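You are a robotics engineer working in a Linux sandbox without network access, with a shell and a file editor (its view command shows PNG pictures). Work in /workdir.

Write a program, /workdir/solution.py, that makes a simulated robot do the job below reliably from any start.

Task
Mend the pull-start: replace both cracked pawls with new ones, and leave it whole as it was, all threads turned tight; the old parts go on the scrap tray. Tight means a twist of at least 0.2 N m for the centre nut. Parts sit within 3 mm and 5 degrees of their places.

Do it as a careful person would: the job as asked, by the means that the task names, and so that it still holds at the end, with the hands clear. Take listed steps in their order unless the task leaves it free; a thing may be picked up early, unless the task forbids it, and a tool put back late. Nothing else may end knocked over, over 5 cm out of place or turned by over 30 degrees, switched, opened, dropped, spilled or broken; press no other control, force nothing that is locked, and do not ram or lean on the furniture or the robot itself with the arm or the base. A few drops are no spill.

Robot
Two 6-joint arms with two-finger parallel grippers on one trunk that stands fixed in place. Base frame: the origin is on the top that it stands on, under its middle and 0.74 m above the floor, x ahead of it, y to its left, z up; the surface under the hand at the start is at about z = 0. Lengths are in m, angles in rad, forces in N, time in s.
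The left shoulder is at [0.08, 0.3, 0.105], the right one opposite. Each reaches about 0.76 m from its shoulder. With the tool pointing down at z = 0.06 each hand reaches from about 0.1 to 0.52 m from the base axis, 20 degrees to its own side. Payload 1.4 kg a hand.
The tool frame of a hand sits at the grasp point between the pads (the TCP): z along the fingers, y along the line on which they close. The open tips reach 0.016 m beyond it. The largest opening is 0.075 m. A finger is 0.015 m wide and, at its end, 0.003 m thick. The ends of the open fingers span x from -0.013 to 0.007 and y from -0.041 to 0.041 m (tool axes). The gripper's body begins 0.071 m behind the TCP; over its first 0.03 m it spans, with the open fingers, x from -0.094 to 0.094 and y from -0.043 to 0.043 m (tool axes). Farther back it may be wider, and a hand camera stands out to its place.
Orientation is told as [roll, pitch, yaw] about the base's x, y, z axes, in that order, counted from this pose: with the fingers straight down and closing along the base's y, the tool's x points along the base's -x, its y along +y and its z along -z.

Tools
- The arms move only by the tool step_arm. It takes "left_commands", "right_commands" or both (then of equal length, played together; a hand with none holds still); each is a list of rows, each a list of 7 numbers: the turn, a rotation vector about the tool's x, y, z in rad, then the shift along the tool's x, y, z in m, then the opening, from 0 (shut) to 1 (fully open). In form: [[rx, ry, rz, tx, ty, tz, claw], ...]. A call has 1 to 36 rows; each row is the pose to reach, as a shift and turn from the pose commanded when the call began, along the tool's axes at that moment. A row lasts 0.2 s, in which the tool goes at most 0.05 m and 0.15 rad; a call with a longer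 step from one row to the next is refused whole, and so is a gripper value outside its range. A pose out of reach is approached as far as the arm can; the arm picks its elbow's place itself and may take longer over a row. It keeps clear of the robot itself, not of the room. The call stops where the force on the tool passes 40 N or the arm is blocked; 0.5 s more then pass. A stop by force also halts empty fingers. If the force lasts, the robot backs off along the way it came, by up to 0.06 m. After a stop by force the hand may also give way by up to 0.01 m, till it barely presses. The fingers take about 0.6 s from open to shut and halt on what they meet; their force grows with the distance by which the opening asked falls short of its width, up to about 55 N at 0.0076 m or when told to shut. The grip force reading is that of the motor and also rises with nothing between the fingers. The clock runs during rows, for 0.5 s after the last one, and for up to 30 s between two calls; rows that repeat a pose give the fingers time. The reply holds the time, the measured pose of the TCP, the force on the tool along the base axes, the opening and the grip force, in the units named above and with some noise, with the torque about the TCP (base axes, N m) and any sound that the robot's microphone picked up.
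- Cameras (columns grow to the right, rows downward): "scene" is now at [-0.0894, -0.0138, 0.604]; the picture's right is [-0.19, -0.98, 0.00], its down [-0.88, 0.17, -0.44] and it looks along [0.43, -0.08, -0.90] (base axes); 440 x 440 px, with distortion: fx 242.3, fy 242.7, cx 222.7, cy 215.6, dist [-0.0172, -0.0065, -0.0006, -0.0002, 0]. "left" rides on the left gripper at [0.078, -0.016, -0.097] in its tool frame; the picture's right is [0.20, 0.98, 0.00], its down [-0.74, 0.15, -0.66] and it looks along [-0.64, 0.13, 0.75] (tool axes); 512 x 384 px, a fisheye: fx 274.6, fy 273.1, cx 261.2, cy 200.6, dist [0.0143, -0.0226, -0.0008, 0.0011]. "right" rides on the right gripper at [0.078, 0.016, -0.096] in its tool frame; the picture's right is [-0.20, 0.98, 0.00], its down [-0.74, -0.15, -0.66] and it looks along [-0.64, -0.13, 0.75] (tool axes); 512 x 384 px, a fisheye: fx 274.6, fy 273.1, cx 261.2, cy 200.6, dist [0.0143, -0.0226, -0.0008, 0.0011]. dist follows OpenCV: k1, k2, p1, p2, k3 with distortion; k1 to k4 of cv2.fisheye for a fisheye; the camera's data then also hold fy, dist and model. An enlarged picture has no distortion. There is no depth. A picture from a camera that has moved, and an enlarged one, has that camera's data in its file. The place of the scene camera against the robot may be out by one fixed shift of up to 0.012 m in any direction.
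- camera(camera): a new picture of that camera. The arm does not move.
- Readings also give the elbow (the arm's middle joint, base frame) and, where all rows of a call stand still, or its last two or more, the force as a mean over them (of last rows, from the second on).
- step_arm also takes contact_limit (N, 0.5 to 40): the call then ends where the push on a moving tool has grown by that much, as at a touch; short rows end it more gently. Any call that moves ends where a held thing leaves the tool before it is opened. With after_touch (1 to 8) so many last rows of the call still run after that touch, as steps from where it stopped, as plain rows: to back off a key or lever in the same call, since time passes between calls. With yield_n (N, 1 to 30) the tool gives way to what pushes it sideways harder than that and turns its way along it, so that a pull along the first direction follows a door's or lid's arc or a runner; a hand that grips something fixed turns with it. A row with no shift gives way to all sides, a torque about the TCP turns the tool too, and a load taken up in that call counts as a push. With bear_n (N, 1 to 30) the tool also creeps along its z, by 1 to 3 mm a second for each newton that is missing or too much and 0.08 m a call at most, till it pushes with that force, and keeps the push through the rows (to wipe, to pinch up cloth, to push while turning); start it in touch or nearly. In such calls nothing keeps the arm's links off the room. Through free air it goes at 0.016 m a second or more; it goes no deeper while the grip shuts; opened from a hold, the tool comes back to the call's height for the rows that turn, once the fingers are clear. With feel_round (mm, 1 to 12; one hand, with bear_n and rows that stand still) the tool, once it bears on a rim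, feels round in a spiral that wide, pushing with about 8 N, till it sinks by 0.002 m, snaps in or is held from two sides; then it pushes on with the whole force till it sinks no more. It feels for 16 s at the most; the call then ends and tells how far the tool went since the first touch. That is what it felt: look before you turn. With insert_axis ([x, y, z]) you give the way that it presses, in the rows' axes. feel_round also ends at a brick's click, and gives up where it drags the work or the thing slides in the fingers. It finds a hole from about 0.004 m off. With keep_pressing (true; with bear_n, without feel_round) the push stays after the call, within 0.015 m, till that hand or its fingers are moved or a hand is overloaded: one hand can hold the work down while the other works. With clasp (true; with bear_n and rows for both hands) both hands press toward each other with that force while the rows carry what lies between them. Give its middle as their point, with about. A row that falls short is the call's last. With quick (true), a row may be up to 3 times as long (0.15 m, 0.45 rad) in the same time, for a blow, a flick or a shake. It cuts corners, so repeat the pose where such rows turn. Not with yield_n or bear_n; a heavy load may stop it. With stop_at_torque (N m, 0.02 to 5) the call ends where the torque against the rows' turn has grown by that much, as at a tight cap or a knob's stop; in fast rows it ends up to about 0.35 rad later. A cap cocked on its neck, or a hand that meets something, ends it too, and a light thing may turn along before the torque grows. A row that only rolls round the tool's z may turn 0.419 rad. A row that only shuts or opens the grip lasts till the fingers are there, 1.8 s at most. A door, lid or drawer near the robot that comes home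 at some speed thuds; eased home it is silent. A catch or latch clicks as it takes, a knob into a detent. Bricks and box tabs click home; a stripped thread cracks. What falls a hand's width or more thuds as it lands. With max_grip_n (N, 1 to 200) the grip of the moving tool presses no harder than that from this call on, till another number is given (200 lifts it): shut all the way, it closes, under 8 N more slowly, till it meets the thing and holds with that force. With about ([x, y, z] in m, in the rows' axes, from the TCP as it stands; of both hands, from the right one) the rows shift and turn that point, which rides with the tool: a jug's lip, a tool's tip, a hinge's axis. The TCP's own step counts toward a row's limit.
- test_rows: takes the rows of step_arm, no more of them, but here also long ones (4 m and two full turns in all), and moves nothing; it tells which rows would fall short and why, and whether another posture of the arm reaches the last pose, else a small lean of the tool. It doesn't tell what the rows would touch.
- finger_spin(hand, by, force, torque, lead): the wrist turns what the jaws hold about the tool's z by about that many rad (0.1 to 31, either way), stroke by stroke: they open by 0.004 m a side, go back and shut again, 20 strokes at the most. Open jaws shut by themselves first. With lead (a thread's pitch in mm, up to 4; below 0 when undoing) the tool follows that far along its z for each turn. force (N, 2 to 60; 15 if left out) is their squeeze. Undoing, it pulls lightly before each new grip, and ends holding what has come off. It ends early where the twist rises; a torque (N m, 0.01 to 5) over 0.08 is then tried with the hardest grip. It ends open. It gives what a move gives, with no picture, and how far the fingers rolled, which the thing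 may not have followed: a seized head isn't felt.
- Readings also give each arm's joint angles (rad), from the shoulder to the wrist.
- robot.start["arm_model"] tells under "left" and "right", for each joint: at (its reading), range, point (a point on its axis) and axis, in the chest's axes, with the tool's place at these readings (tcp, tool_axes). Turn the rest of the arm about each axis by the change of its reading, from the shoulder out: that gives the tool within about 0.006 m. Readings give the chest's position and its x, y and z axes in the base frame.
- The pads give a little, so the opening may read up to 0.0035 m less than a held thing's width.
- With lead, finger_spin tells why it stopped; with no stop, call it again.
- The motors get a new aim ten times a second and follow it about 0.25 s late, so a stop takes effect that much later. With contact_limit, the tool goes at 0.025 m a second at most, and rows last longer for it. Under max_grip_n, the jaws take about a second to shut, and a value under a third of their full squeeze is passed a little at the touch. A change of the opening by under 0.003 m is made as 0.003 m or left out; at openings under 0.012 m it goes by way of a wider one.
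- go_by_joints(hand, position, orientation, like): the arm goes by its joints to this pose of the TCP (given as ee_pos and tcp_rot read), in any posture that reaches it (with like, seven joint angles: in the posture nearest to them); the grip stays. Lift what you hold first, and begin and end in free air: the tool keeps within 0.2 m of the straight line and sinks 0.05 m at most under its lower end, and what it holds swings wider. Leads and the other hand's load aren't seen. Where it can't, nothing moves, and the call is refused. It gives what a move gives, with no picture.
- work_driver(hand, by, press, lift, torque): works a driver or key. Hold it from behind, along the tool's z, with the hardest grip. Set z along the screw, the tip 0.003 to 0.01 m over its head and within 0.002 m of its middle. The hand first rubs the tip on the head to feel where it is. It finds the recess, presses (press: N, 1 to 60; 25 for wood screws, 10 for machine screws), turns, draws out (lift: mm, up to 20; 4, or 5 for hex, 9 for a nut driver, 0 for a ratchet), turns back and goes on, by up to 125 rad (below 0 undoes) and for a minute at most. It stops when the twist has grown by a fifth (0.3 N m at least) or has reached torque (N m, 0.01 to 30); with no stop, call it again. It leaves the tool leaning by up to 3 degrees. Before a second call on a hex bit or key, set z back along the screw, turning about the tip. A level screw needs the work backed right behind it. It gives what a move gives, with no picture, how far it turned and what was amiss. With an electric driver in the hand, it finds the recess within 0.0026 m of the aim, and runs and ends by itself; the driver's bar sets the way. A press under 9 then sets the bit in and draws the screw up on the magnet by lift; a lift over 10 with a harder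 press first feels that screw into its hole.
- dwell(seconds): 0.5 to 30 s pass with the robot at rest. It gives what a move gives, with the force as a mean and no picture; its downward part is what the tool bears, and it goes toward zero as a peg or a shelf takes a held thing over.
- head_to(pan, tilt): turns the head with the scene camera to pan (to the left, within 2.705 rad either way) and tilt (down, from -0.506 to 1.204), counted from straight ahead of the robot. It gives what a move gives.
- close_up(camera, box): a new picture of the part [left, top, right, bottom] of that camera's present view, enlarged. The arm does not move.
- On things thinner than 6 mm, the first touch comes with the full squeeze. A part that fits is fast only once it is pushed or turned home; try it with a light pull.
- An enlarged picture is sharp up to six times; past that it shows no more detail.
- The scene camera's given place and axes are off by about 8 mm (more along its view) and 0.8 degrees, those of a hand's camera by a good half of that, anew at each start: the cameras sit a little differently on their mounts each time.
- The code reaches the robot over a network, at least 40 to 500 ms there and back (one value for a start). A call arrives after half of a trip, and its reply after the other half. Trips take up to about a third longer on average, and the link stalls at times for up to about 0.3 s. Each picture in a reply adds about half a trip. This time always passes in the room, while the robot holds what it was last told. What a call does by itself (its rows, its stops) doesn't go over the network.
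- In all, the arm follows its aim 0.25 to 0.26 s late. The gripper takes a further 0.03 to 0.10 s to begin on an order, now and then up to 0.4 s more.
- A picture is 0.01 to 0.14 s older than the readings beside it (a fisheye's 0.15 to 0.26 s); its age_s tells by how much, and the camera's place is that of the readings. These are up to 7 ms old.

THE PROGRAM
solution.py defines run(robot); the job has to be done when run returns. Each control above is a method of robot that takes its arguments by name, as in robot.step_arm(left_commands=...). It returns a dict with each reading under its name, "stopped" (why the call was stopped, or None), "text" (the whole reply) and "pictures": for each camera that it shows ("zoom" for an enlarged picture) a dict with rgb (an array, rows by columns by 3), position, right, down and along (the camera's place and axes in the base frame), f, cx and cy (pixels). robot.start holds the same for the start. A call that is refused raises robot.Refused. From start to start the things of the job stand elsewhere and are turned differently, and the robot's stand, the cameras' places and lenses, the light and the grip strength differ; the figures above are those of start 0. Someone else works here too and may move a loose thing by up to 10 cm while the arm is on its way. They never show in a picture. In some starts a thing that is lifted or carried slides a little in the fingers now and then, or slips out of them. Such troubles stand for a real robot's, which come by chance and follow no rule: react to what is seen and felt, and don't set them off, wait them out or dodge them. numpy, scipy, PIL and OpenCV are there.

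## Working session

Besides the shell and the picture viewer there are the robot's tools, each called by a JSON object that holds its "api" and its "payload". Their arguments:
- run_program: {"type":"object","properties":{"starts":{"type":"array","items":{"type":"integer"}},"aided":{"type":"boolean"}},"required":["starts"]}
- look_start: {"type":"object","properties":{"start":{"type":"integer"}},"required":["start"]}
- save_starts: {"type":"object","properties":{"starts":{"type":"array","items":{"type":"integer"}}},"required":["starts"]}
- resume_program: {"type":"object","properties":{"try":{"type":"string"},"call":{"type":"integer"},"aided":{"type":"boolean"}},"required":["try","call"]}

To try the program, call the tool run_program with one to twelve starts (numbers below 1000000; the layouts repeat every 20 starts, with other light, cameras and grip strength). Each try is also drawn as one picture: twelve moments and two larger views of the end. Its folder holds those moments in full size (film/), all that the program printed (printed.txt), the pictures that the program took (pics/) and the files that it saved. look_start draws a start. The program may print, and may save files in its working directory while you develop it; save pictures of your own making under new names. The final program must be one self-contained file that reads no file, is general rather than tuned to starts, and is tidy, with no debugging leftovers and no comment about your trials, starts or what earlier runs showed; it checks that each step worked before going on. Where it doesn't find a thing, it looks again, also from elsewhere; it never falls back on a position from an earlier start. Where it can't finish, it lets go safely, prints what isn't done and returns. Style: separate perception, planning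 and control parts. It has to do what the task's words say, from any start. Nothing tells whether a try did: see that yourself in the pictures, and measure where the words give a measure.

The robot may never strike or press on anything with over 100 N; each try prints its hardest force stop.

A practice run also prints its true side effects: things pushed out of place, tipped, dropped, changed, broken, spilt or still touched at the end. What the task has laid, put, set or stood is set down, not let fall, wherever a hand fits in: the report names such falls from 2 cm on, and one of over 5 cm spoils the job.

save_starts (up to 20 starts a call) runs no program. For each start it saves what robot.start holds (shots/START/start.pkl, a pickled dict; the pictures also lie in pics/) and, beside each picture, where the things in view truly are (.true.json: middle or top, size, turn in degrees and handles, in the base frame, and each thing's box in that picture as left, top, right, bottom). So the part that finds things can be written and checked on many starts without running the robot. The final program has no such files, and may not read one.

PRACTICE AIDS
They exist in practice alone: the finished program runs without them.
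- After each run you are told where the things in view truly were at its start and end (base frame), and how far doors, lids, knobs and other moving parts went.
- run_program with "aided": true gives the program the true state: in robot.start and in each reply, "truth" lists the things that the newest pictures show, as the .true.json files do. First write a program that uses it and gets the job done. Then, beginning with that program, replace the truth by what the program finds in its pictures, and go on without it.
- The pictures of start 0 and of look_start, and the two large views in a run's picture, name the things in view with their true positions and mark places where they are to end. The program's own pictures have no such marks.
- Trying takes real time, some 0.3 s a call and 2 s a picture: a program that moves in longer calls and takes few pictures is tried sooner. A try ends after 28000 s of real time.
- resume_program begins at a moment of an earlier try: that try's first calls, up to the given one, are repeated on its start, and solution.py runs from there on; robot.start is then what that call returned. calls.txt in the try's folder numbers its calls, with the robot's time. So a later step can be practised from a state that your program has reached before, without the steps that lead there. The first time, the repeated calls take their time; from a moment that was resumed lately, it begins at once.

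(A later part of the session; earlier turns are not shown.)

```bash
open('/workdir/dev/devhead.py','a').write('''
import io, base64, zlib
RESUME = None
STOP_AFTER = 99
SKIP = ()
class Counting:
    def __init__(self, robot, calls=0):
        self._robot, self.calls, self.start, self.Refused, self.t = robot, calls, robot.start, robot.Refused, 0
    def __getattr__(self, name):
        method = getattr(self._robot, name)
        def call(**options):
            self.calls += 1
            try:
                reply = method(**options)
            except self.Refused as e:
                note("REFUSED", name, str(e)[:300]); raise
            self.t = reply.get("time_s", self.t)
            extra = [l for l in reply.get("text", "").split("\\n") if l and not l.startswith(("left", "right", "chest", "head", "time"))]
            if name == "step_arm" and (extra or reply.get("stopped")): note("TEXT", self.calls, reply.get("stopped"), extra)
            if "truth" in reply: record("truth", call=self.calls, truth=reply["truth"])
            return reply
        return call
def snapshot(job):
    names = {id(v): k for k, v in globals().items() if isinstance(v, (type, tuple)) and k.isidentifier()}
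    class P(pickle.Pickler):
        def persistent_id(self, o):
            if isinstance(o, Counting): return "robot"
            if isinstance(o, View) or (isinstance(o, dict) and "text" in o): return "none"
            if id(o) in names and (isinstance(o, Kind) or isinstance(o, type) and o.__module__ == Kind.__module__): return "g:" + names[id(o)]
    f = io.BytesIO(); P(f, 2).dump(job); return base64.b85encode(zlib.compress(f.getvalue())).decode()
def restore(text, robot):
    class U(pickle.Unpickler):
        def persistent_load(self, p): return robot if p == "robot" else None if p == "none" else globals()[p[2:]]
    return U(io.BytesIO(zlib.decompress(base64.b85decode(text)))).load()
def resumed(job, robot):
    return (job, 0) if RESUME is None else (restore(RESUME[1], robot), RESUME[0])
def skip(job, number, first, name):
    if number < first or number > STOP_AFTER or number in SKIP: return True
    robot = job.head.robot
    note("== STEP", number, name, "call", robot.calls, "t", robot.t, time.strftime("%H:%M:%S"))
    try: record("snapshot", number=number, call=robot.calls, state=snapshot(job))
    except Exception as e: note("no snapshot", repr(e))
    dump(robot)
    return False
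''')
s=open('/workdir/dev/build.py').read()
s=s[:s.index("if __name__")]+'''if __name__=='__main__':
    args=sys.argv[1:]
    if '--final' in args: s=source(False)
    else:
        s=source(); calls=0
        if '--resume' in args:
            i=args.index('--resume'); run,step=args[i+1],int(args[i+2]); del args[i:i+3]
            import pickle
            snap=[e for e in pickle.load(open(f'/workdir/runs/{run}/log.pkl','rb'))['log'] if e['kind']=='snapshot' and e['number']==step][0]
            s=s.replace('    job = Job(robot)\\n','    job = None\\n')+f"\\nRESUME = ({step}, {snap['state']!r})\\n"; calls=snap['call']; print('resume',run,'at call',calls)
        s+=''.join('\\n\\n'+open(f).read() for f in args)
        s+=f"""

_run = run
def run(robot):
    robot = Counting(robot, {calls})
    try:
        _run(robot)
    finally:
        note("== END call", robot.calls, "t", robot.t, time.strftime("%H:%M:%S"))
        dump(robot)
"""
    compile(s,'solution.py','exec'); open('/workdir/solution.py','w').write(s); print(len(s.splitlines()),'lines')
'''
open('/workdir/dev/build.py','w').write(s)
E
cat > dev/mock.py <<'E'
"""Kinematic stand-in: no pictures, no contact.  Checks planning, row limits and control flow."""
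exec(open('/workdir/dev/env.py').read())
import json
class Refused(Exception): pass
class Mock:
    Refused=Refused
    def __init__(s,n):
        s.start=pickle.load(open(f'/workdir/shots/{n}/start.pkl','rb')); s.T=json.load(open(glob.glob(f'/workdir/shots/{n}/pics/*scene*.true.json')[0]))
        s.T=s.T if isinstance(s.T,list) else s.T['things']
        s.arms={k:Arm(Fake(s.start),k) for k in ('left','right')}; s.q={k:a.joints.copy() for k,a in s.arms.items()}; s.w={k:0.075 for k in s.q}; s.t=0; s.low=9; s.job=None; s.strokes=0; s.worst=(9,None)
    def step_arm(s,quick=False,stop_at_torque=None,max_grip_n=None,**cmd):
        (key,rows),=cmd.items(); side=key.split('_')[0]; L=s.arms[side].linkage; p0=L.pose(s.q[side]); prev=p0; stopped=None
        assert 1<=len(rows)<=36
        b=s.job.bench
        for r in rows:
            p=p0@from_twist(np.array(r[:6])); d=to_twist(inverse(prev)@p); k=3 if quick else 1
            if np.linalg.norm(d[:3])>0.15*k or np.linalg.norm(d[3:])>0.05*k or not 0<=r[6]<=1: raise Refused(f'row {dm(d)}')
            q=L.solve(p,s.q[side]); assert q is not None and L.margin(q)>-1e-3,(q,); s.q[side]=q; prev=p; s.t+=0.2
        s.t+=0.8; w=rows[-1][6]*0.075
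        tool=s.job.arms[side=='right'].calibration.pose(s.q[side]); M=0
        if b:
            tip=carry(tool,(0,0,TIP))
            for th in b.things:
                if th.kind.width and np.linalg.norm(carry(th.pose,th.kind.grip)-tip)<0.005 or th.carrier is s.job.arms[side=='right']: w=max(w,th.kind.width-0.001)
            if stop_at_torque and b.nut.pose[2,3]<0.0729: stopped='torque'; s.q[side][5]*=0.3; s.tight=True
            if getattr(s,'tight',0): M=0.5
        s.w[side]=w; out=dict(time_s=s.t,stopped=stopped,text='')
        for k in s.q:
            p=s.arms[k].linkage.pose(s.q[k]); out[k+'_ee_pos']=p[:3,3]; out[k+'_tcp_rot']=Rotation.from_matrix((p@POINTING_DOWN)[:3,:3]).as_euler('xyz')
            out[k+'_joint angles']=np.insert(s.q[k],2,0); out[k+'_grip_width']=s.w[k]; out[k+'_ft_force']=np.zeros(3); out[k+'_moment']=np.array([0,0,M])
        return out
def truth(s,name): return [flat(t['centre'][0],t['centre'][1],t['foot_top_z'][0] if not t['tilt'] else 0.006,t['yaw']*DEG)@turn([0,-t['tilt']*DEG,0]) for t in s.T if name in t['name']]
Head.find_housing=lambda s: flat(*truth(M,'centre nut')[0][:2,3],0)
Head.find=lambda s,bench,kind,near,known: iter(truth(M,'tray' if kind is TRAY else 'white'))
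Hand.look=lambda s: True
Hand.find_fingers=lambda *a: True
Hand.take=Hand.enlarge=lambda *a: None
def _loc(s,t): t.settle(t.pose,None if t.kind is TRAY else s.bench.floor(t.pose[:3,3])[1])
Hand.locate=_loc
Hand.measure_held=lambda s,p: True
NutTurner.measure=lambda s: None
NutTurner.comes_off=lambda s: s.nut.pose[2,3]>0.0795
_init=Job.__init__
def init(s,r): _init(s,r); M.job=s
Job.__init__=init
_ai=Arm.__init__
def ai(s,*a): _ai(s,*a); s.lead*=0.05
Arm.__init__=ai
dump=lambda r:None
for n in map(int,sys.argv[1:]):
    M=Mock(n); LOG.clear(); t=time.process_time(); R=Counting(M); run(R)
    print(n,'sim',round(M.t),'calls',R.calls,'cpu',round(time.process_time()-t),' '.join(''.join(w[0] for w in e['text'].split()[1:2])+e['text'].split('[')[0].split()[-3][0].upper()+e['text'].split('[')[0].split()[-2]+('' if 'True' in e['text'] else '~') for e in LOG if e['kind']=='note' and e['text'].startswith('leg')))
    if len(sys.argv)==2: print('\n'.join(e['text'] for e in LOG if e['kind']=='note' and not e['text'].startswith(('   home','stroke'))))
E
python3 dev/mock.py 5 2>&1 | cut -c1-170 | tail -90
```

```text
Both pawls are replaced and the nut is tight.
5 sim 459 calls 178 cpu 14 wL0.23 rL0.27 cR0.15 cR0.23 nR0.21~ nR0.21 nR0.28~ nL0.26 rL0.27 wL0.23 nL0.23
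== STEP 0 find the parts call 0 t 0 12:09:14
== STEP 1 undo the centre nut call 2 t 5.600000000000001 12:09:14
== STEP 2 set the nut aside call 39 t 109.60000000000063 12:09:15
down nut -0.0 [0. 0. 0.]
== STEP 3 take the washer off call 43 t 117.8000000000007 12:09:16
leg washer left 0.23 True [ 0.  0. 45.] [  0. 315. 260.  11.]
grip washer 27.0 [-0.    0.    0.   -0.   -0.01 -0.  ]
down washer -0.0 [0. 0. 0.]
== STEP 4 take the retainer off call 51 t 134.8000000000006 12:09:17
leg retainer left 0.27 True [ 0.  0. 45.] [  0. 240. 275.  11.]
grip retainer 23.0 [ 0.  0.  0. -0. -0. -0.]
down retainer 0.0 [0. 0. 0.]
== STEP 5 scrap the first cracked pawl call 59 t 152.20000000000007 12:09:18
leg cracked pawl right 0.15 True [ 31.26  -0.   177.27] [ -90.  375. -131.   13.]
grip cracked pawl 12.0 [ 0. -0. -0. -0.  0. -0.]
down cracked pawl -0.0 [0. 0. 0.]
== STEP 6 scrap the second cracked pawl call 73 t 187.99999999999883 12:09:20
leg cracked pawl right 0.23 True [  0. -10.   0.] [   0.  375. -179.   13.]
grip cracked pawl 12.0 [ 0. -0.  0. -0. -0.  0.]
down cracked pawl -0.0 [0. 0. 0.]
== STEP 7 fit the first new pawl call 82 t 206.5999999999983 12:09:21
leg new pawl right 0.21 False [  0.   0. 180.] [-30. 195. -70.  11.]
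grip new pawl 12.0 [ 0. -0. -0.  0. -0. -0.]
down new pawl 0.0 [0. 0. 0.]
leg new pawl right 0.21 True [  0. -10.   0.] [ 75.   293.62  63.52  41.  ]
grip new pawl 12.0 [-0.  0.  0. -0.  0.  0.]
enter new pawl -0.0 [-0.    0.    0.    0.87 -0.    4.92] [0. 0. 0.]
seated new pawl -0.0 [-0.    0.    0.   -0.26 -0.   -1.48] [0. 0. 0.]
== STEP 8 fit the second new pawl call 98 t 246.39999999999694 12:09:23
leg new pawl right 0.28 False [  0.   0. 180.] [-120.  195.  -70.   11.]
grip new pawl 12.0 [ 0. -0. -0.  0.  0. -0.]
down new pawl -0.0 [0. 0. 0.]
leg new pawl left 0.26 True [0. 0. 0.] [-105.    236.38   36.48   41.  ]
grip new pawl 12.0 [ 0.   -0.   -0.    0.01  0.01 -0.01]
enter new pawl 0.0 [ 0.   -0.   -0.    0.    0.01  5.  ] [0. 0. 0.]
seated new pawl 0.0 [ 0.   -0.   -0.    0.    0.01 -1.5 ] [0. 0. 0.]
== STEP 9 fit the retainer call 115 t 284.39999999999577 12:09:24
leg retainer left 0.27 True [ 0.  0. 45.] [  0. 265.  50.  53.]
grip retainer 23.0 [ 0.   -0.    0.    0.   -0.01  0.  ]
enter retainer -0.0 [-0.  0. -0. -0. -0. 23.] [0. 0. 0.]
seated retainer -0.0 [-0.   0.  -0.  -0.  -0.  -1.5] [0. 0. 0.]
== STEP 10 fit the washer call 124 t 304.9999999999951 12:09:25
leg washer left 0.23 True [ 0.  0. 45.] [  0. 265.  50.  65.]
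grip washer 27.0 [ 0.   -0.   -0.    0.   -0.01 -0.  ]
enter washer -0.0 [-0.  0.  0. -0. -0. 11.] [0. 0. 0.]
seated washer -0.0 [-0.   0.   0.  -0.  -0.  -1.5] [0. 0. 0.]
== STEP 11 start the nut call 133 t 323.59999999999457 12:09:25
leg nut left 0.23 True [ -3.93  -9.48 -44.88] [  0.  265.   50.   79.5]
grip nut 27.0 [ 0. -0.  0.  0. -0.  0.]
enter nut -0.0 [ 0.    0.   -0.   -0.61  0.01 -3.45] [0. 0. 0.]
== STEP 12 tighten the nut call 141 t 341.199999999994 12:09:26
TEXT 174 torque []
   tighten 0.04 lag 0.0 F [0. 0. 0.] M [0.  0.  0.5] None
```

```bash
cd /workdir && ls -la . src dev runs && wc -l src/* dev/* && cat src/10_geometry.py src/20_view.py
```

```text
.:
total 72
drwxr-xr-x  8 agent agent  4096 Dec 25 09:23 .
drwxr-xr-x 22 root  root   4096 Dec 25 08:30 ..
drwxr-xr-x  2 agent agent  4096 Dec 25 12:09 dev
drwxr-xr-x  2 agent agent  4096 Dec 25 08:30 pics
drwxr-xr-x 11 agent agent  4096 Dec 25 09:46 runs
drwxr-xr-x 22 agent agent  4096 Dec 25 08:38 shots
-rw-r--r--  1 agent agent 39833 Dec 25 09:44 solution.py
drwxr-xr-x  2 agent agent  4096 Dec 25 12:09 src
drwxr-xr-x  3 agent agent  4096 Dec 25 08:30 start0

dev:
total 72
drwxr-xr-x 2 agent agent 4096 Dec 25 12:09 .
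drwxr-xr-x 8 agent agent 4096 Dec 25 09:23 ..
-rw-r--r-- 1 agent agent  617 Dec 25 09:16 avg.py
-rw-r--r-- 1 agent agent 1413 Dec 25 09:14 ba1.py
-rw-r--r-- 1 agent agent 3702 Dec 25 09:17 ba2.py
-rw-r--r-- 1 agent agent 1385 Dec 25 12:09 build.py
-rw-r--r-- 1 agent agent  866 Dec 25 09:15 cmp1.py
-rw-r--r-- 1 agent agent 1515 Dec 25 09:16 cmp2.py
-rw-r--r-- 1 agent agent 3229 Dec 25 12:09 devhead.py
-rw-r--r-- 1 agent agent 1401 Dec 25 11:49 env.py
-rw-r--r-- 1 agent agent 2858 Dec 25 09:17 fing1.py
-rw-r--r-- 1 agent agent 2889 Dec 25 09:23 fing2.py
-rw-r--r-- 1 agent agent 2916 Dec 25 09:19 kin1.py
-rw-r--r-- 1 agent agent 2531 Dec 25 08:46 lib0.py
-rw-r--r-- 1 agent agent 3589 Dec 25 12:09 mock.py
-rw-r--r-- 1 agent agent  652 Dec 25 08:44 mont.py
-rw-r--r-- 1 agent agent  489 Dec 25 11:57 parts1.py
-rw-r--r-- 1 agent agent 3811 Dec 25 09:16 vis0.py

runs:
total 44
drwxr-xr-x 11 agent agent 4096 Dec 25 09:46 .
drwxr-xr-x  8 agent agent 4096 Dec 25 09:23 ..
drwxr-xr-x  3 agent agent 4096 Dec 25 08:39 002_start1
drwxr-xr-x  4 agent agent 4096 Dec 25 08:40 003_start1
drwxr-xr-x  4 agent agent 4096 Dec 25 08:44 004_start1
drwxr-xr-x  4 agent agent 4096 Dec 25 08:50 005_start1
drwxr-xr-x  4 agent agent 4096 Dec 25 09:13 005_start2
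drwxr-xr-x  4 agent agent 4096 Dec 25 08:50 005_start3
drwxr-xr-x  4 agent agent 4096 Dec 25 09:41 006_start1
drwxr-xr-x  4 agent agent 4096 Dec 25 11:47 007_start2
drwxr-xr-x  4 agent agent 4096 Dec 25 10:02 007_start3

src:
total 116
drwxr-xr-x 2 agent agent  4096 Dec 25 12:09 .
drwxr-xr-x 8 agent agent  4096 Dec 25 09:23 ..
-rw-r--r-- 1 agent agent  3187 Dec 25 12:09 10_geometry.py
-rw-r--r-- 1 agent agent 10146 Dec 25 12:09 20_view.py
-rw-r--r-- 1 agent agent 10156 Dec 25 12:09 25_outlines.py
-rw-r--r-- 1 agent agent  6586 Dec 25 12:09 30_bench.py
-rw-r--r-- 1 agent agent 13486 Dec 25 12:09 40_arm.py
-rw-r--r-- 1 agent agent 11987 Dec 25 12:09 50_eyes.py
-rw-r--r-- 1 agent agent  8220 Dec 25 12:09 60_planner.py
-rw-r--r-- 1 agent agent 12980 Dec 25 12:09 70_handler.py
-rw-r--r-- 1 agent agent  6740 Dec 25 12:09 80_nut.py
-rw-r--r-- 1 agent agent  4222 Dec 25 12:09 90_job.py
   123 src/10_geometry.py
   218 src/20_view.py
   188 src/25_outlines.py
   139 src/30_bench.py
   277 src/40_arm.py
   234 src/50_eyes.py
   169 src/60_planner.py
   272 src/70_handler.py
   124 src/80_nut.py
    94 src/90_job.py
    12 dev/avg.py
    31 dev/ba1.py
    59 dev/ba2.py
    31 dev/build.py
    14 dev/cmp1.py
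    28 dev/cmp2.py
    63 dev/devhead.py
    24 dev/env.py
    55 dev/fing1.py
    49 dev/fing2.py
    48 dev/kin1.py
    44 dev/lib0.py
    53 dev/mock.py
    14 dev/mont.py
    10 dev/parts1.py
    72 dev/vis0.py
  2445 total
"""Replace the two cracked pawls of a pull-start and put it together again.

Perception  fits outlines of the known parts to the pictures.  The housing's green rim is the
            reference that ties the head camera and both (inexact) arms to one frame.
Control     moves the soft arms in that frame, making up for their friction.
Planning    picks arms, grips and places, and runs the steps of the job, checking each of them.

Poses are 4 x 4 matrices in metres; a twist is a rotation vector followed by a shift.
"""
from collections import namedtuple
from itertools import islice

import cv2
import numpy as np
from scipy import ndimage, signal
from scipy.spatial.transform import Rotation

MM = 0.001
DEG = np.pi / 180
UP = np.array([0.0, 0.0, 1.0])


class Trouble(Exception):
    """A step of the job could not be done."""


class Hindered(Trouble):
    """Something went wrong that another try may get over."""


class Lost(Trouble):
    """A thing is not where it was last seen."""

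    def __init__(self, thing):
        super().__init__("a thing is not to be seen")
        self.thing = thing


# ---------------------------------------------------------------------------------------------
# Geometry
# ---------------------------------------------------------------------------------------------

def pose_of(rotation=np.eye(3), position=(0, 0, 0)):
    pose = np.eye(4)
    pose[:3, :3] = rotation
    pose[:3, 3] = position
    return pose


def shift(x=0.0, y=0.0, z=0.0):
    return pose_of(position=(x, y, z))


def turn(vector):
    return pose_of(cv2.Rodrigues(np.array(vector, float))[0])


def flat(x, y, z, yaw=0.0):
    """The pose of a thing that lies level."""
    return shift(x, y, z) @ turn(UP * yaw)


def raised(pose, height):
    return shift(z=height) @ pose


def levelled(pose, point):
    """The pose with its tilt taken out, turning about a point of the thing."""
    return flat(*carry(pose, point), yaw_of(pose)) @ shift(*-np.asarray(point))


def inverse(pose):
    return pose_of(pose[:3, :3].T, -pose[:3, :3].T @ pose[:3, 3])


def carry(pose, points):
    return np.asarray(points) @ pose[:3, :3].T + pose[:3, 3]


def from_twist(twist):
    return shift(*twist[3:]) @ turn(twist[:3])


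def to_twist(pose):
    return np.r_[Rotation.from_matrix(pose[:3, :3]).as_rotvec(), pose[:3, 3]]


def blend(start, end, share):
    return start @ from_twist(share * to_twist(inverse(start) @ end))


def yaw_of(pose):
    return np.arctan2(pose[1, 0], pose[0, 0])


def tilt_of(pose):
    return np.arccos(np.clip(pose[2, 2], -1, 1))


def wrap(angle):
    return (angle + np.pi) % (2 * np.pi) - np.pi


def unit(vectors):
    return vectors / (np.linalg.norm(vectors, axis=-1, keepdims=True) + 1e-12)


def apart(first, second):
    """The level distance between two poses."""
    return np.linalg.norm(first[:2, 3] - second[:2, 3])


def spread(angles, lengths):
    """Standard deviations of a twist, from degrees and millimetres."""
    return np.r_[np.ones(3) * angles * DEG, np.ones(3) * lengths * MM]


def square_up(matrix):
    left, _, right = np.linalg.svd(matrix)
    return left @ right


POINTING_DOWN = pose_of(np.diag([-1.0, 1.0, -1.0]))


# ---------------------------------------------------------------------------------------------
# Perception: pictures, and outlines fitted to them
# ---------------------------------------------------------------------------------------------

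SHADES = {
    "green": lambda r, g, b: g - b,
    "brass": lambda r, g, b: np.minimum(r, g) - b,
    "red": lambda r, g, b: r - g,
    "brown": lambda r, g, b: r - b,
    "light": lambda r, g, b: (r + g + b) / 3,
}


class View:
    """One picture with its lens, and the best known pose of its camera."""

    def __init__(self, picture):
        self.rgb = np.asarray(picture["rgb"], np.float32)
        self.size = np.array(self.rgb.shape[1::-1])
        self.focal = np.array([picture["f"], picture.get("fy", picture["f"])])
        self.centre = np.array([picture["cx"], picture["cy"]]) - 0.5
        self.model = picture.get("model")
        self.dist = np.array(picture.get("dist", np.zeros(5)), float)
        axes = np.array([picture["right"], picture["down"], picture["along"]]).T
        self.told_pose = pose_of(square_up(axes), picture["position"])
        self.pose = self.told_pose
        self._shades = {"colour": self.rgb}

    def shade(self, name):
        if name not in self._shades:
            self._shades[name] = SHADES[name](*np.moveaxis(self.rgb, -1, 0))
        return self._shades[name]

    def _bend(self, angle):
        return 1 + sum(k * angle ** (2 * n + 2) for n, k in enumerate(self.dist[:4]))

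    def lens(self, points):
        """Pixels of points that are given in the camera's axes."""
        if self.model == "fisheye":
            off_axis = np.hypot(points[..., 0], points[..., 1]) + 1e-12
            angle = np.arctan2(off_axis, points[..., 2])
            plane = points[..., :2] * (angle * self._bend(angle) / off_axis)[..., None]
        else:
            plane = points[..., :2] / np.maximum(points[..., 2:], MM)
            if self.model == "radial":
                k1, k2, p1, p2, k3 = self.dist
                x, y = plane[..., 0], plane[..., 1]
                r2 = x * x + y * y
                gain = 1 + r2 * (k1 + r2 * (k2 + r2 * k3))
                plane = np.stack([x * gain + 2 * p1 * x * y + p2 * (r2 + 2 * x * x),
                                  y * gain + p1 * (r2 + 2 * y * y) + 2 * p2 * x * y], -1)
        return plane * self.focal + self.centre

    def pixels(self, points, pose=np.eye(4)):
        return self.lens(carry(inverse(self.pose) @ pose, points))

    def rays(self, pixels):
        plane = (np.asarray(pixels, float) - self.centre) / self.focal
        if self.model == "fisheye":
            radius = np.linalg.norm(plane, axis=-1, keepdims=True) + 1e-12
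            angle = radius
            for _ in range(8):
                angle = radius / self._bend(angle)
            rays = np.concatenate([plane * np.sin(angle) / radius, np.cos(angle)], -1)
        else:
            rays = np.concatenate([plane, np.ones_like(plane[..., :1])], -1)
            for _ in range(5):
                rays[..., :2] += plane - (self.lens(rays) - self.centre) / self.focal
        return unit(rays) @ self.pose[:3, :3].T

    def on_level(self, pixels, height):
        """The points at the given height that these pixels show."""
        rays = self.rays(pixels)
        eye = self.pose[:3, 3]
        return eye + rays * (height - eye[2]) / np.minimum(rays[..., 2:], -0.02)

    def shows(self, pixels, margin=4):
        return np.all((pixels > margin) & (pixels < self.size - 1 - margin), axis=-1)

    def pixels_per_mm(self, pose):
        return self.focal[0] * MM / np.linalg.norm(pose[:3, 3] - self.pose[:3, 3])


def sample(image, pixels):
    grid = pixels.reshape(-1, pixels.shape[-2], 2).astype(np.float32)
    values = cv2.remap(image, grid[..., 0], grid[..., 1], cv2.INTER_LINEAR,
                       borderMode=cv2.BORDER_REPLICATE)
    return values.reshape(pixels.shape[:-1] + image.shape[2:])


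# Points on a thing's edges, in its own axes.  Going outward the shade falls (sense 1), rises
# (sense -1) or changes either way (sense 0).
Edges = namedtuple("Edges", "points outward tangent sense")
Fit = namedtuple("Fit", "pose information support count")


def join(*edges):
    return Edges(*(np.concatenate(field) for field in zip(*edges)))


def only(edges, chosen):
    return Edges(*(field[chosen] for field in edges))


def arc(radius, height, angles, centre=(0, 0), sense=1):
    outward = np.stack([np.cos(angles), np.sin(angles), 0 * angles], -1)
    return Edges(np.r_[centre, height] + radius * outward, outward, np.cross(UP, outward),
                 np.full(len(angles), sense))


def line(start, end, outward, count, sense=1):
    start, end = np.array(start, float), np.array(end, float)
    shares = (np.arange(count)[:, None] + 0.5) / count
    return Edges(start + shares * (end - start), np.tile(unit(np.array(outward, float)), (count, 1)),
                 np.tile(unit(end - start), (count, 1)), np.full(count, sense))


def facing(edges, eye):
    """How far the wall under each edge point is turned to the eye, from -1 to 1."""
    return np.sum(unit(eye - edges.points) * edges.outward, -1)


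def drawn(view, edges, pose):
    """The pixels of the edges, and their outward directions in the picture."""
    pixels = view.pixels(edges.points, pose)
    along = unit(view.pixels(edges.points + 1e-4 * edges.tangent, pose) - pixels)
    out = view.pixels(edges.points + 1e-4 * edges.outward, pose) - pixels
    normals = np.stack([along[:, 1], -along[:, 0]], -1)
    return pixels, normals * np.where(np.sum(normals * out, -1) < 0, -1, 1)[:, None]


def signed(slopes, sense):
    """Edge strength from the slopes of a shade (or of all three colours) going outward."""
    if slopes.ndim == 3:
        return np.linalg.norm(slopes, axis=-1) / np.sqrt(3)
    return np.where(sense[:, None] == 0, np.abs(slopes), -slopes * sense[:, None])


def find_edges(image, pixels, normals, sense, reach):
    """For each pixel, the offset along its normal to the best edge, and that edge's strength."""
    step = 0.5
    offsets = np.arange(-reach - 3, reach + 3.01, step)
    lines = pixels[:, None] + offsets[None, :, None] * normals[:, None]
    sideways = np.stack([-normals[:, 1], normals[:, 0]], -1)[:, None]
    profiles = sum(sample(image, lines + k * sideways) for k in (-1, 0, 1)) / 3
    slopes = ndimage.gaussian_filter1d(profiles, 1 / step, axis=1, order=1) / step
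    strength, offsets = signed(slopes, sense)[:, 5:-5], offsets[5:-5]
    before, here, after = strength[:, :-2], strength[:, 1:-1], strength[:, 2:]
    peaks = np.where((here >= before) & (here >= after), here, 0)
    best = np.argmax(peaks / (1 + (offsets[1:-1] / reach) ** 2), axis=1)
    a, b, c = (field[np.arange(len(best)), best] for field in (before, peaks, after))
    fine = np.clip(0.5 * (a - c) / np.minimum(a - 2 * b + c, -1e-6), -1, 1)
    return offsets[1:-1][best] + step * fine, b


class Outline:
    """What a kind of thing looks like: its edges as seen from an eye, and the shade they show in."""
    shade = "colour"
    faintest = 3.0

    def edges(self, eye):
        raise NotImplementedError

    def visible(self, view, pose, hidden=None):
        edges = self.edges(carry(inverse(pose), view.pose[:3, 3]))
        shown = view.shows(view.pixels(edges.points, pose))
        if hidden is not None:
            shown &= ~hidden(carry(pose, edges.points))
        return only(edges, shown)

    def slide(self, view, pose, reach, hidden=None):
        """Slides the outline over the picture by up to reach pixels: the best pose and its score."""
        edges = self.visible(view, pose, hidden)
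        if len(edges.points) < 12:
            return pose, 0.0
        pixels, normals = drawn(view, edges, pose)
        step = max(1.0, reach / 14)
        steps = np.arange(-reach, reach + 0.1, step)
        moves = np.stack(np.meshgrid(steps, steps), -1).reshape(-1, 2)
        image = cv2.GaussianBlur(view.shade(self.shade), (0, 0), step)
        places = pixels[:, None] + moves[None]
        span = step * normals[:, None]
        rise = sample(image, places + span) - sample(image, places - span)
        strength = signed(rise, edges.sense)
        scores = np.mean(strength / (np.abs(strength) + 4 * self.faintest), axis=0)
        middle = pixels.mean(0)
        before, after = view.rays(np.array([middle, middle + moves[np.argmax(scores)]]))
        distance = np.linalg.norm(carry(pose, edges.points).mean(0) - view.pose[:3, 3])
        return shift(*(distance * (after - before))) @ pose, scores.max()

    def fit(self, view, pose, doubt, reaches, expected=None, hidden=None, noise=0.6):
        """Refines a pose; doubt is how far it may be from the expected one, in the thing's axes."""
        expected = pose if expected is None else expected
        prior = np.diag(doubt ** -2.0)
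        for reach in reaches:
            edges = self.visible(view, pose, hidden)
            if len(edges.points) < 12:
                return Fit(pose, prior * 0, 0.0, 0)
            pixels, normals = drawn(view, edges, pose)
            offsets, strength = find_edges(view.shade(self.shade), pixels, normals, edges.sense, reach)
            targets = pixels + offsets[:, None] * normals
            trust = np.clip(strength / self.faintest - 0.7, 0, 1)

            def misses(trial):
                return np.sum((view.pixels(edges.points, trial) - targets) * normals, -1)

            for _ in range(4):
                miss = misses(pose)
                slopes = np.stack([misses(pose @ from_twist(nudge)) - miss
                                   for nudge in np.eye(6) * 1e-6], -1) / 1e-6
                weights = trust / (1 + (miss / (0.3 * reach)) ** 2) / max(noise, 0.2 * reach) ** 2
                information = slopes.T @ (weights[:, None] * slopes)
                pull = slopes.T @ (weights * miss) + prior @ to_twist(inverse(expected) @ pose)
                pose = pose @ from_twist(-np.linalg.solve(information + prior, pull))
        agree = (np.abs(misses(pose)) < 0.5 * reach) & (trust > 0.3)
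        return Fit(pose, information, agree.mean(), int(agree.sum()))
```

```bash
cd /workdir && cat src/25_outlines.py src/30_bench.py
```

```text
# ---------------------------------------------------------------------------------------------
# Perception: the shapes of the things.  Heights of the housing count from the table.
# ---------------------------------------------------------------------------------------------

BOARD_TOP = 11 * MM
TIP = 16 * MM                      # how far the fingers reach beyond the tool point
FULL_OPENING = 75 * MM
TURN = np.arange(0, 360, 3) * DEG


class Rim(Outline):
    """The green rim of the housing with its three lugs."""
    shade = "green"
    height, inner, outer = 35.2 * MM, 70.06 * MM, 76 * MM

    def __init__(self):
        between_lugs = np.abs(wrap(3 * TURN)) > 45 * DEG
        outside, holes = [arc(self.outer, self.height, TURN[between_lugs])], []
        for number, angle in enumerate(np.array([0, 120, 240]) * DEG):
            way = np.array([np.cos(angle), np.sin(angle)])
            around = np.arange(-80, 81, 10) * DEG
            if number == 0:                    # the rope's guide stands out beyond this lug
                around = around[np.abs(around) > 65 * DEG]
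            outside.append(arc(9.94 * MM, self.height, angle + around, 82.2 * MM * way))
            holes.append(arc(2.9 * MM, self.height, TURN[::8], 84.3 * MM * way, sense=-1))
        self.inside = arc(self.inner, 36.05 * MM, TURN, sense=-1)
        self.outside, self.holes = join(*outside), join(*holes)

    def edges(self, eye):
        return join(self.inside, only(self.outside, facing(self.outside, eye) < 0),
                    only(self.holes, facing(self.holes, eye) > 0))


class Fingers(Outline):
    """The ends of the two dark fingers, in the tool's axes."""
    shade = "light"
    faintest = 2.0
    # Corners of one finger: x, y beyond its pad, z.
    far_edge = np.array([[-6.4, 0, 14.35], [-18.7, 0.07, 1.2], [-31.2, 0.9, -12.6]]) * MM
    back = np.array([[5.3, 2.87, 14.8], [5.2, 5.65, -0.3], [5.1, 7.5, -10.3]]) * MM
    point = np.array([[4.4, 0.9, 16], [4.4, 1.9, 16]]) * MM

    def __init__(self, opening):
        lines = []
        for side in (-1, 1):
            far, back, point = ((corners + [0, opening / 2, 0]) * [1, side, 1]
                                for corners in (self.far_edge, self.back, self.point))
            lines += [line(*far[:2], (0, -side, 0), 12, -1), line(*far[1:], (0, -side, 0), 8, -1),
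                      line(*back[:2], (0, side, 0), 12, -1), line(*back[1:], (0, side, 0), 6, -1),
                      line(*point, UP, 8, -1)]
        self.lines = join(*lines)

    def edges(self, eye):
        return self.lines


def behind_fingers(tool, opening, eye):
    """A test for points that the fingers may hide from the eye."""
    to_tool = inverse(tool)
    eye = carry(to_tool, eye)

    def hidden(points):
        points = carry(to_tool, points)
        x, y, z = np.moveaxis(points[:, None] + np.linspace(0.01, 0.7, 90)[:, None]
                              * (eye - points)[:, None], -1, 0)
        rise = TIP - z
        depth = np.abs(y) - opening / 2
        thickness = np.maximum(3.5 * MM + 0.19 * rise, 0.42 * rise - 2 * MM)
        inside = ((rise > -0.7 * MM) & (depth > -0.5 * MM) & (depth < thickness + 0.7 * MM)
                  & (x < 6.5 * MM + 0.07 * rise) & (x > -7.5 * MM - 0.95 * rise))
        body = (z < -55 * MM) & (x < 20 * MM)
        return (inside | body).any(1)
    return hidden


class Prism(Outline):
    """A low body with upright, bevelled walls, known by its silhouette and its tint.

    Sizes are given in millimetres.  The silhouette repeats after a turn of period.
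    """

    def __init__(self, contour, foot, top, bevel, period, shade, tint, roughness=0.4):
        self.contour, self.period, self.shade, self.tint = contour, period, shade, tint
        self.insets = np.array([bevel, 0, 0, bevel]) * MM
        self.levels = np.array([foot, foot + bevel, top - bevel, top]) * MM
        self.roughness = roughness
        self.radius = np.linalg.norm(contour.points, axis=1).max()
        self.middle = UP * self.levels.mean()

    def edges(self, eye):
        points, outward = self.contour.points, self.contour.outward
        towards = eye - points
        corner = np.argmin(np.outer(towards[:, 2], self.insets)
                           + np.outer(np.sum(towards * outward, -1), self.levels), axis=1)
        return self.contour._replace(points=points - self.insets[corner, None] * outward
                                     + self.levels[corner, None] * UP)

    def search(self, view, near, radius, hidden=None):
        """Likely level poses within radius of a pose and at its height, the best first."""
        step = max(0.7 * MM, radius / 100)
        plane = near[2, 3] + self.middle[2]
        cells = int((radius + self.radius) / step) + 2
        axis = np.arange(-cells, cells + 1) * step
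        grid = np.stack(np.meshgrid(near[0, 3] + axis, near[1, 3] + axis, plane), -1)[:, :, 0]
        power = 2 if self.shade == "colour" else 1
        field = self._slopes(view, grid, step) ** power
        turns = np.arange(-self.period / 2, self.period / 2, 10 * DEG) if self.period else [0]
        poses = [flat(*near[:3, 3], yaw_of(near) + angle) for angle in turns]
        scores = [signal.correlate(field, self._stencil(view, pose, step, power, hidden), "same", "fft").real
                  for pose in poses]
        inside = np.abs(axis) <= radius
        best = np.max(scores, 0) * inside * inside[:, None]
        highest = ndimage.maximum_filter(best, int(self.radius / step / 2) * 2 + 1)
        peaks = sorted(map(tuple, np.argwhere((best == highest) & (best > 0.15))), key=lambda peak: -best[peak])
        return [shift(axis[column], axis[row]) @ poses[np.argmax([score[row, column] for score in scores])]
                for row, column in peaks[:5]]

    def _slopes(self, view, grid, step):
        """The way in which the shade falls over a level grid, as complex numbers of up to unit size."""
        pixels = view.pixels(grid)
        blur = max(0.5, 0.5 * step / MM * view.pixels_per_mm(shift(*grid.mean((0, 1)))))
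        shade = view.shade("light" if self.shade == "colour" else self.shade)
        image = sample(cv2.GaussianBlur(shade, (0, 0), blur), pixels)
        field = -(cv2.Sobel(image, -1, 1, 0) + 1j * cv2.Sobel(image, -1, 0, 1)) / 8
        return field / (np.abs(field) + 0.7 * self.faintest) * view.shows(pixels)

    def _stencil(self, view, pose, step, power, hidden):
        """The silhouette's outward directions, laid out on such a grid."""
        edges = self.edges(carry(inverse(pose), view.pose[:3, 3]))
        if hidden is not None:
            edges = only(edges, ~hidden(carry(pose, edges.points)))
        places = view.on_level(view.pixels(edges.points, pose), pose[2, 3] + self.middle[2]) - pose[:3, 3]
        half = int(np.abs(places[:, :2]).max(initial=step) / step) + 1
        stencil = np.zeros((2 * half + 1,) * 2, complex)
        columns, rows = np.round(places[:, :2] / step).astype(int).T + half
        np.add.at(stencil, (rows, columns), (edges.outward @ pose[:2, :3].T @ [1, 1j]) ** power)
        return stencil / max(len(places), 20)

    def match(self, view, pose, doubt, expected=None, hidden=None, first_reach=1.6):
        """A fit whose support is nil unless enough of the thing shows and its tint is right."""
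        reaches = np.maximum(np.geomspace(first_reach, self.roughness, 5) * view.pixels_per_mm(pose),
                             np.linspace(3, 1.5, 5))
        fit = self.fit(view, pose, doubt, reaches, expected, hidden)
        face = carry(fit.pose, 0.7 * self.contour.points + UP * self.levels[-1])
        face = face[view.shows(view.pixels(face)) & (True if hidden is None else ~hidden(face))]
        if fit.count < 0.25 * len(self.contour.points) or len(face) < 5:
            return fit._replace(support=0.0)
        r, g, b = np.median(sample(view.rgb, view.pixels(face)[None])[0], 0) + 1
        record("tint", shade=self.shade, rgb=(r, g, b), support=fit.support)  # DEV
        return fit if self.tint(g / r, b / r) else fit._replace(support=0.0)


def polygon(corners, spacing):
    """The straight edges through corners that run counterclockwise round a thing, in millimetres."""
    corners = np.c_[corners, np.zeros(len(corners))] * MM
    return join(*(line(start, end, np.cross(end - start, UP),
                       max(2, int(np.linalg.norm(end - start) / MM / spacing)))
                  for start, end in zip(corners, corners[1:])))


def disc(radius, sense=1):
    return arc(radius * MM, 0, TURN, sense=sense)


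RIM = Rim()
PAWL_HOLE = np.array([-14 * MM, 0, 0])
PAWL_CONTOUR = join(arc(6.5 * MM, 0, np.arange(94, 270, 7.5) * DEG, PAWL_HOLE[:2]),
                    polygon([(-14, -6.5), (18.5, -6.5), (20.5, -3.5), (12.5, 6.5), (-14, 6.5)], 0.9))
TRAY_CONTOUR = polygon([(-55, -45), (55, -45), (60, -40), (60, 40), (55, 45), (-55, 45), (-60, 40),
                        (-60, -40), (-55, -45)], 3)

# A kind of thing: its outline, its width between the pads, the point that the fingertips go to,
# and the (radius, top) of a hub that stands out of it.
Kind = namedtuple("Kind", "name outline width grip hub", defaults=(None, None, None))
NEW_PAWL = Kind("new pawl", Prism(PAWL_CONTOUR, 0, 12, 0.8, 360 * DEG, "light", lambda g, b: g > 0.85 and b > 0.65),
                13 * MM, np.array([0, 0, 4]) * MM)
OLD_PAWL = Kind("cracked pawl", Prism(PAWL_CONTOUR, 0, 12, 0.8, 360 * DEG, "brown",
                                      lambda g, b: 0.5 < g < 0.9 and b < 0.65, 0.6),
                13 * MM, np.array([0, 0, 4]) * MM)
RETAINER = Kind("retainer", Prism(disc(32, 0), 2.2, 2.2, 0, 0, "colour", lambda g, b: g > 0.8 and b > 0.65, 0.6),
                24 * MM, np.array([0, 0, 4.5]) * MM, (12 * MM, 12 * MM))
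WASHER = Kind("washer", Prism(disc(14), 0.5, 7.5, 0.8, 0, "red", lambda g, b: g < 0.6),
              28 * MM, np.array([0, 0, 1.5]) * MM)
NUT = Kind("nut", Prism(disc(14), 5, 15, 0.6, 0, "brass", lambda g, b: g > 0.62 and b < 0.7 * g, 0.8),
           28 * MM, np.array([0, 0, 3.5]) * MM)
TRAY = Kind("scrap tray", Prism(TRAY_CONTOUR, 0, 26, 0.5, 180 * DEG, "red", lambda g, b: g < 0.6, 2.0))


# ---------------------------------------------------------------------------------------------
# Perception: what is known about the bench
# ---------------------------------------------------------------------------------------------

REEL_TOP, PIN_TOP, STUD_TOP = 41 * MM, 52 * MM, 82 * MM
TRAY_FLOOR = 2 * MM
PITCH = 1.25 * MM
# Where the parts sit, in the housing's axes.
PAWL_SEATS = [turn(UP * angle) @ flat(25 * MM, 0, REEL_TOP, 75 * DEG) @ shift(*-PAWL_HOLE)
              for angle in (np.pi, 0)]
RETAINER_SEAT, WASHER_SEAT, NUT_SEAT = (shift(z=height * MM) for height in (53, 65, 72))
THREAD_START = shift(z=79.5 * MM)


class Housing:
    """Where the loose housing stands, and whether it may have been pushed since it was seen."""

    def __init__(self, pose):
        self.pose, self.touched = pose, False


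class Thing:
    """A loose thing.  It lies on the bench or rides on a carrier: the housing, the tray or an arm."""

    def __init__(self, kind, local, carrier=None):
        self.kind, self.local, self.carrier = kind, local, carrier

    @property
    def pose(self):
        return self.local if self.carrier is None else self.carrier.pose @ self.local

    def settle(self, pose, carrier):
        self.local, self.carrier = pose if carrier is None else inverse(carrier.pose) @ pose, carrier

    def underside(self):
        """Points all over its foot, in its own axes."""
        contour = self.kind.outline.contour.points[::4]
        return np.vstack([contour * share for share in (1, 0.65, 0.3)])


def box(low_x, high_x, half_width):
    return np.array([(low_x, -half_width, 0), (high_x, -half_width, 0), (high_x, half_width, 0),
                     (low_x, half_width, 0)])


def hand_points(opening):
    """Points on the underside of the fingers and of the hand's body, in the tool's axes."""
    rise, share, side = np.meshgrid(np.arange(0, 0.07, 0.004), np.linspace(0, 1, 7), (-1, 1))
    x = 5 * MM - share * (11.5 * MM + np.minimum(0.95 * rise, 0.05))
    thickness = np.maximum(3 * MM + 0.19 * rise, 0.42 * rise - 2 * MM) * (1 - 0.5 * share)
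    fingers = [np.stack([x, side * (opening / 2 + depth), TIP - rise], -1) for depth in (0, thickness)]
    body = np.stack(np.meshgrid(np.linspace(-0.094, 0.094, 20), np.linspace(-0.043, 0.043, 9), -0.071), -1)
    return np.vstack([points.reshape(-1, 3) for points in fingers + [body]])


class Terrain:
    """The height of whatever stands on the table, as a map."""
    CELL, CORNER, SHAPE = 2 * MM, np.array([-0.2, -0.7]), (700, 500)

    def __init__(self, solids, margin):
        self.heights = np.zeros(self.SHAPE, np.float32)
        for corners, top, hollow in sorted(solids, key=lambda solid: solid[1]):
            cells = [self._cells(corners)]
            if hollow:
                cv2.polylines(self.heights, cells, True, float(top), 2)
            else:
                cv2.fillPoly(self.heights, cells, float(top))
        size = 2 * round(margin / self.CELL) + 1
        self.heights = cv2.dilate(self.heights, cv2.getStructuringElement(cv2.MORPH_ELLIPSE, (size, size)))

    def _cells(self, points):
        return np.round((points[:, :2] - self.CORNER) / self.CELL).astype(np.int32)

    def under(self, points):
        columns, rows = np.clip(self._cells(points), 0, np.array(self.SHAPE[::-1]) - 1).T
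        return self.heights[rows, columns]

    def clearance(self, points):
        return (points[:, 2] - self.under(points)).min()


class Bench:
    """The job board, laid out round the place where the housing was first seen, and the things on it."""
    BOARD = box(-0.12, 0.19, 0.36)

    def __init__(self, housing_pose):
        self.board = housing_pose
        self.housing = Housing(housing_pose)
        self.old_pawls = [Thing(OLD_PAWL, seat, self.housing) for seat in PAWL_SEATS]
        self.retainer = Thing(RETAINER, RETAINER_SEAT, self.housing)
        self.washer = Thing(WASHER, WASHER_SEAT, self.housing)
        self.nut = Thing(NUT, NUT_SEAT, self.housing)
        self.new_pawls, self.tray = [], None

    @property
    def things(self):
        tray = [self.tray] if self.tray else []
        return self.old_pawls + self.new_pawls + [self.retainer, self.washer, self.nut] + tray

    def inside_board(self, point):
        """How far a point is inside the board's edge, and that edge's outward direction."""
        local = carry(inverse(self.board), point)[:2]
        depths = np.r_[local - self.BOARD[0, :2], self.BOARD[2, :2] - local]
        ways = np.vstack([-self.board[:3, :2].T, self.board[:3, :2].T])
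        return depths.min(), ways[np.argmin(depths)]

    def floor(self, point):
        """The height of what a thing at this point lies on, and the carrier that this belongs to."""
        if apart(shift(*point), self.housing.pose) < Rim.inner:
            return REEL_TOP, self.housing
        if self.tray and np.all(np.abs(carry(inverse(self.tray.pose), point)[:2]) < TRAY_CONTOUR.points.max(0)[:2]):
            return self.tray.pose[2, 3] + TRAY_FLOOR, self.tray
        return BOARD_TOP * (self.inside_board(point)[0] > 0), None

    def terrain(self, margin, without=None):
        def post(pose, radius, top):
            return carry(pose, disc(radius / MM).points), top, False

        housing = self.housing.pose
        solids = [(carry(self.board, self.BOARD), BOARD_TOP, False),
                  (carry(housing, box(0, 0.13, 0.045)), REEL_TOP, False),
                  post(housing, 0.094, REEL_TOP), post(housing, 9 * MM, 53 * MM), post(housing, 4 * MM, STUD_TOP)]
        solids += [post(housing @ seat @ shift(*PAWL_HOLE), 2 * MM, PIN_TOP) for seat in PAWL_SEATS]
        # The robot's mast and feet, the leaflet behind the board, and what may stand beside the board.
        solids += [post(np.eye(4), 0.05, 0.05), post(np.eye(4), 0.025, 0.6)]
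        solids += [post(shift(0.06, y), 0.055, 0.3) for y in (-0.3, 0.3)]
        solids += [(carry(self.board, box(0.21 + depth, 0.5, 0.23)), 2.8 * depth + 0.03, False)
                   for depth in np.arange(0, 0.1, 0.01)]
        solids += [(carry(self.board @ shift(y=y), box(-0.12, 0.3, 0.1)), 0.15, False) for y in (-0.5, 0.5)]
        for thing in self.things:
            if thing is without:
                continue
            outline, pose = thing.kind.outline, thing.pose
            solids.append((carry(pose, outline.contour.points), pose[2, 3] + outline.levels[-1], thing is self.tray))
            if thing.kind.hub:
                solids.append(post(pose, thing.kind.hub[0], pose[2, 3] + thing.kind.hub[1]))
        return Terrain(solids, margin)
```

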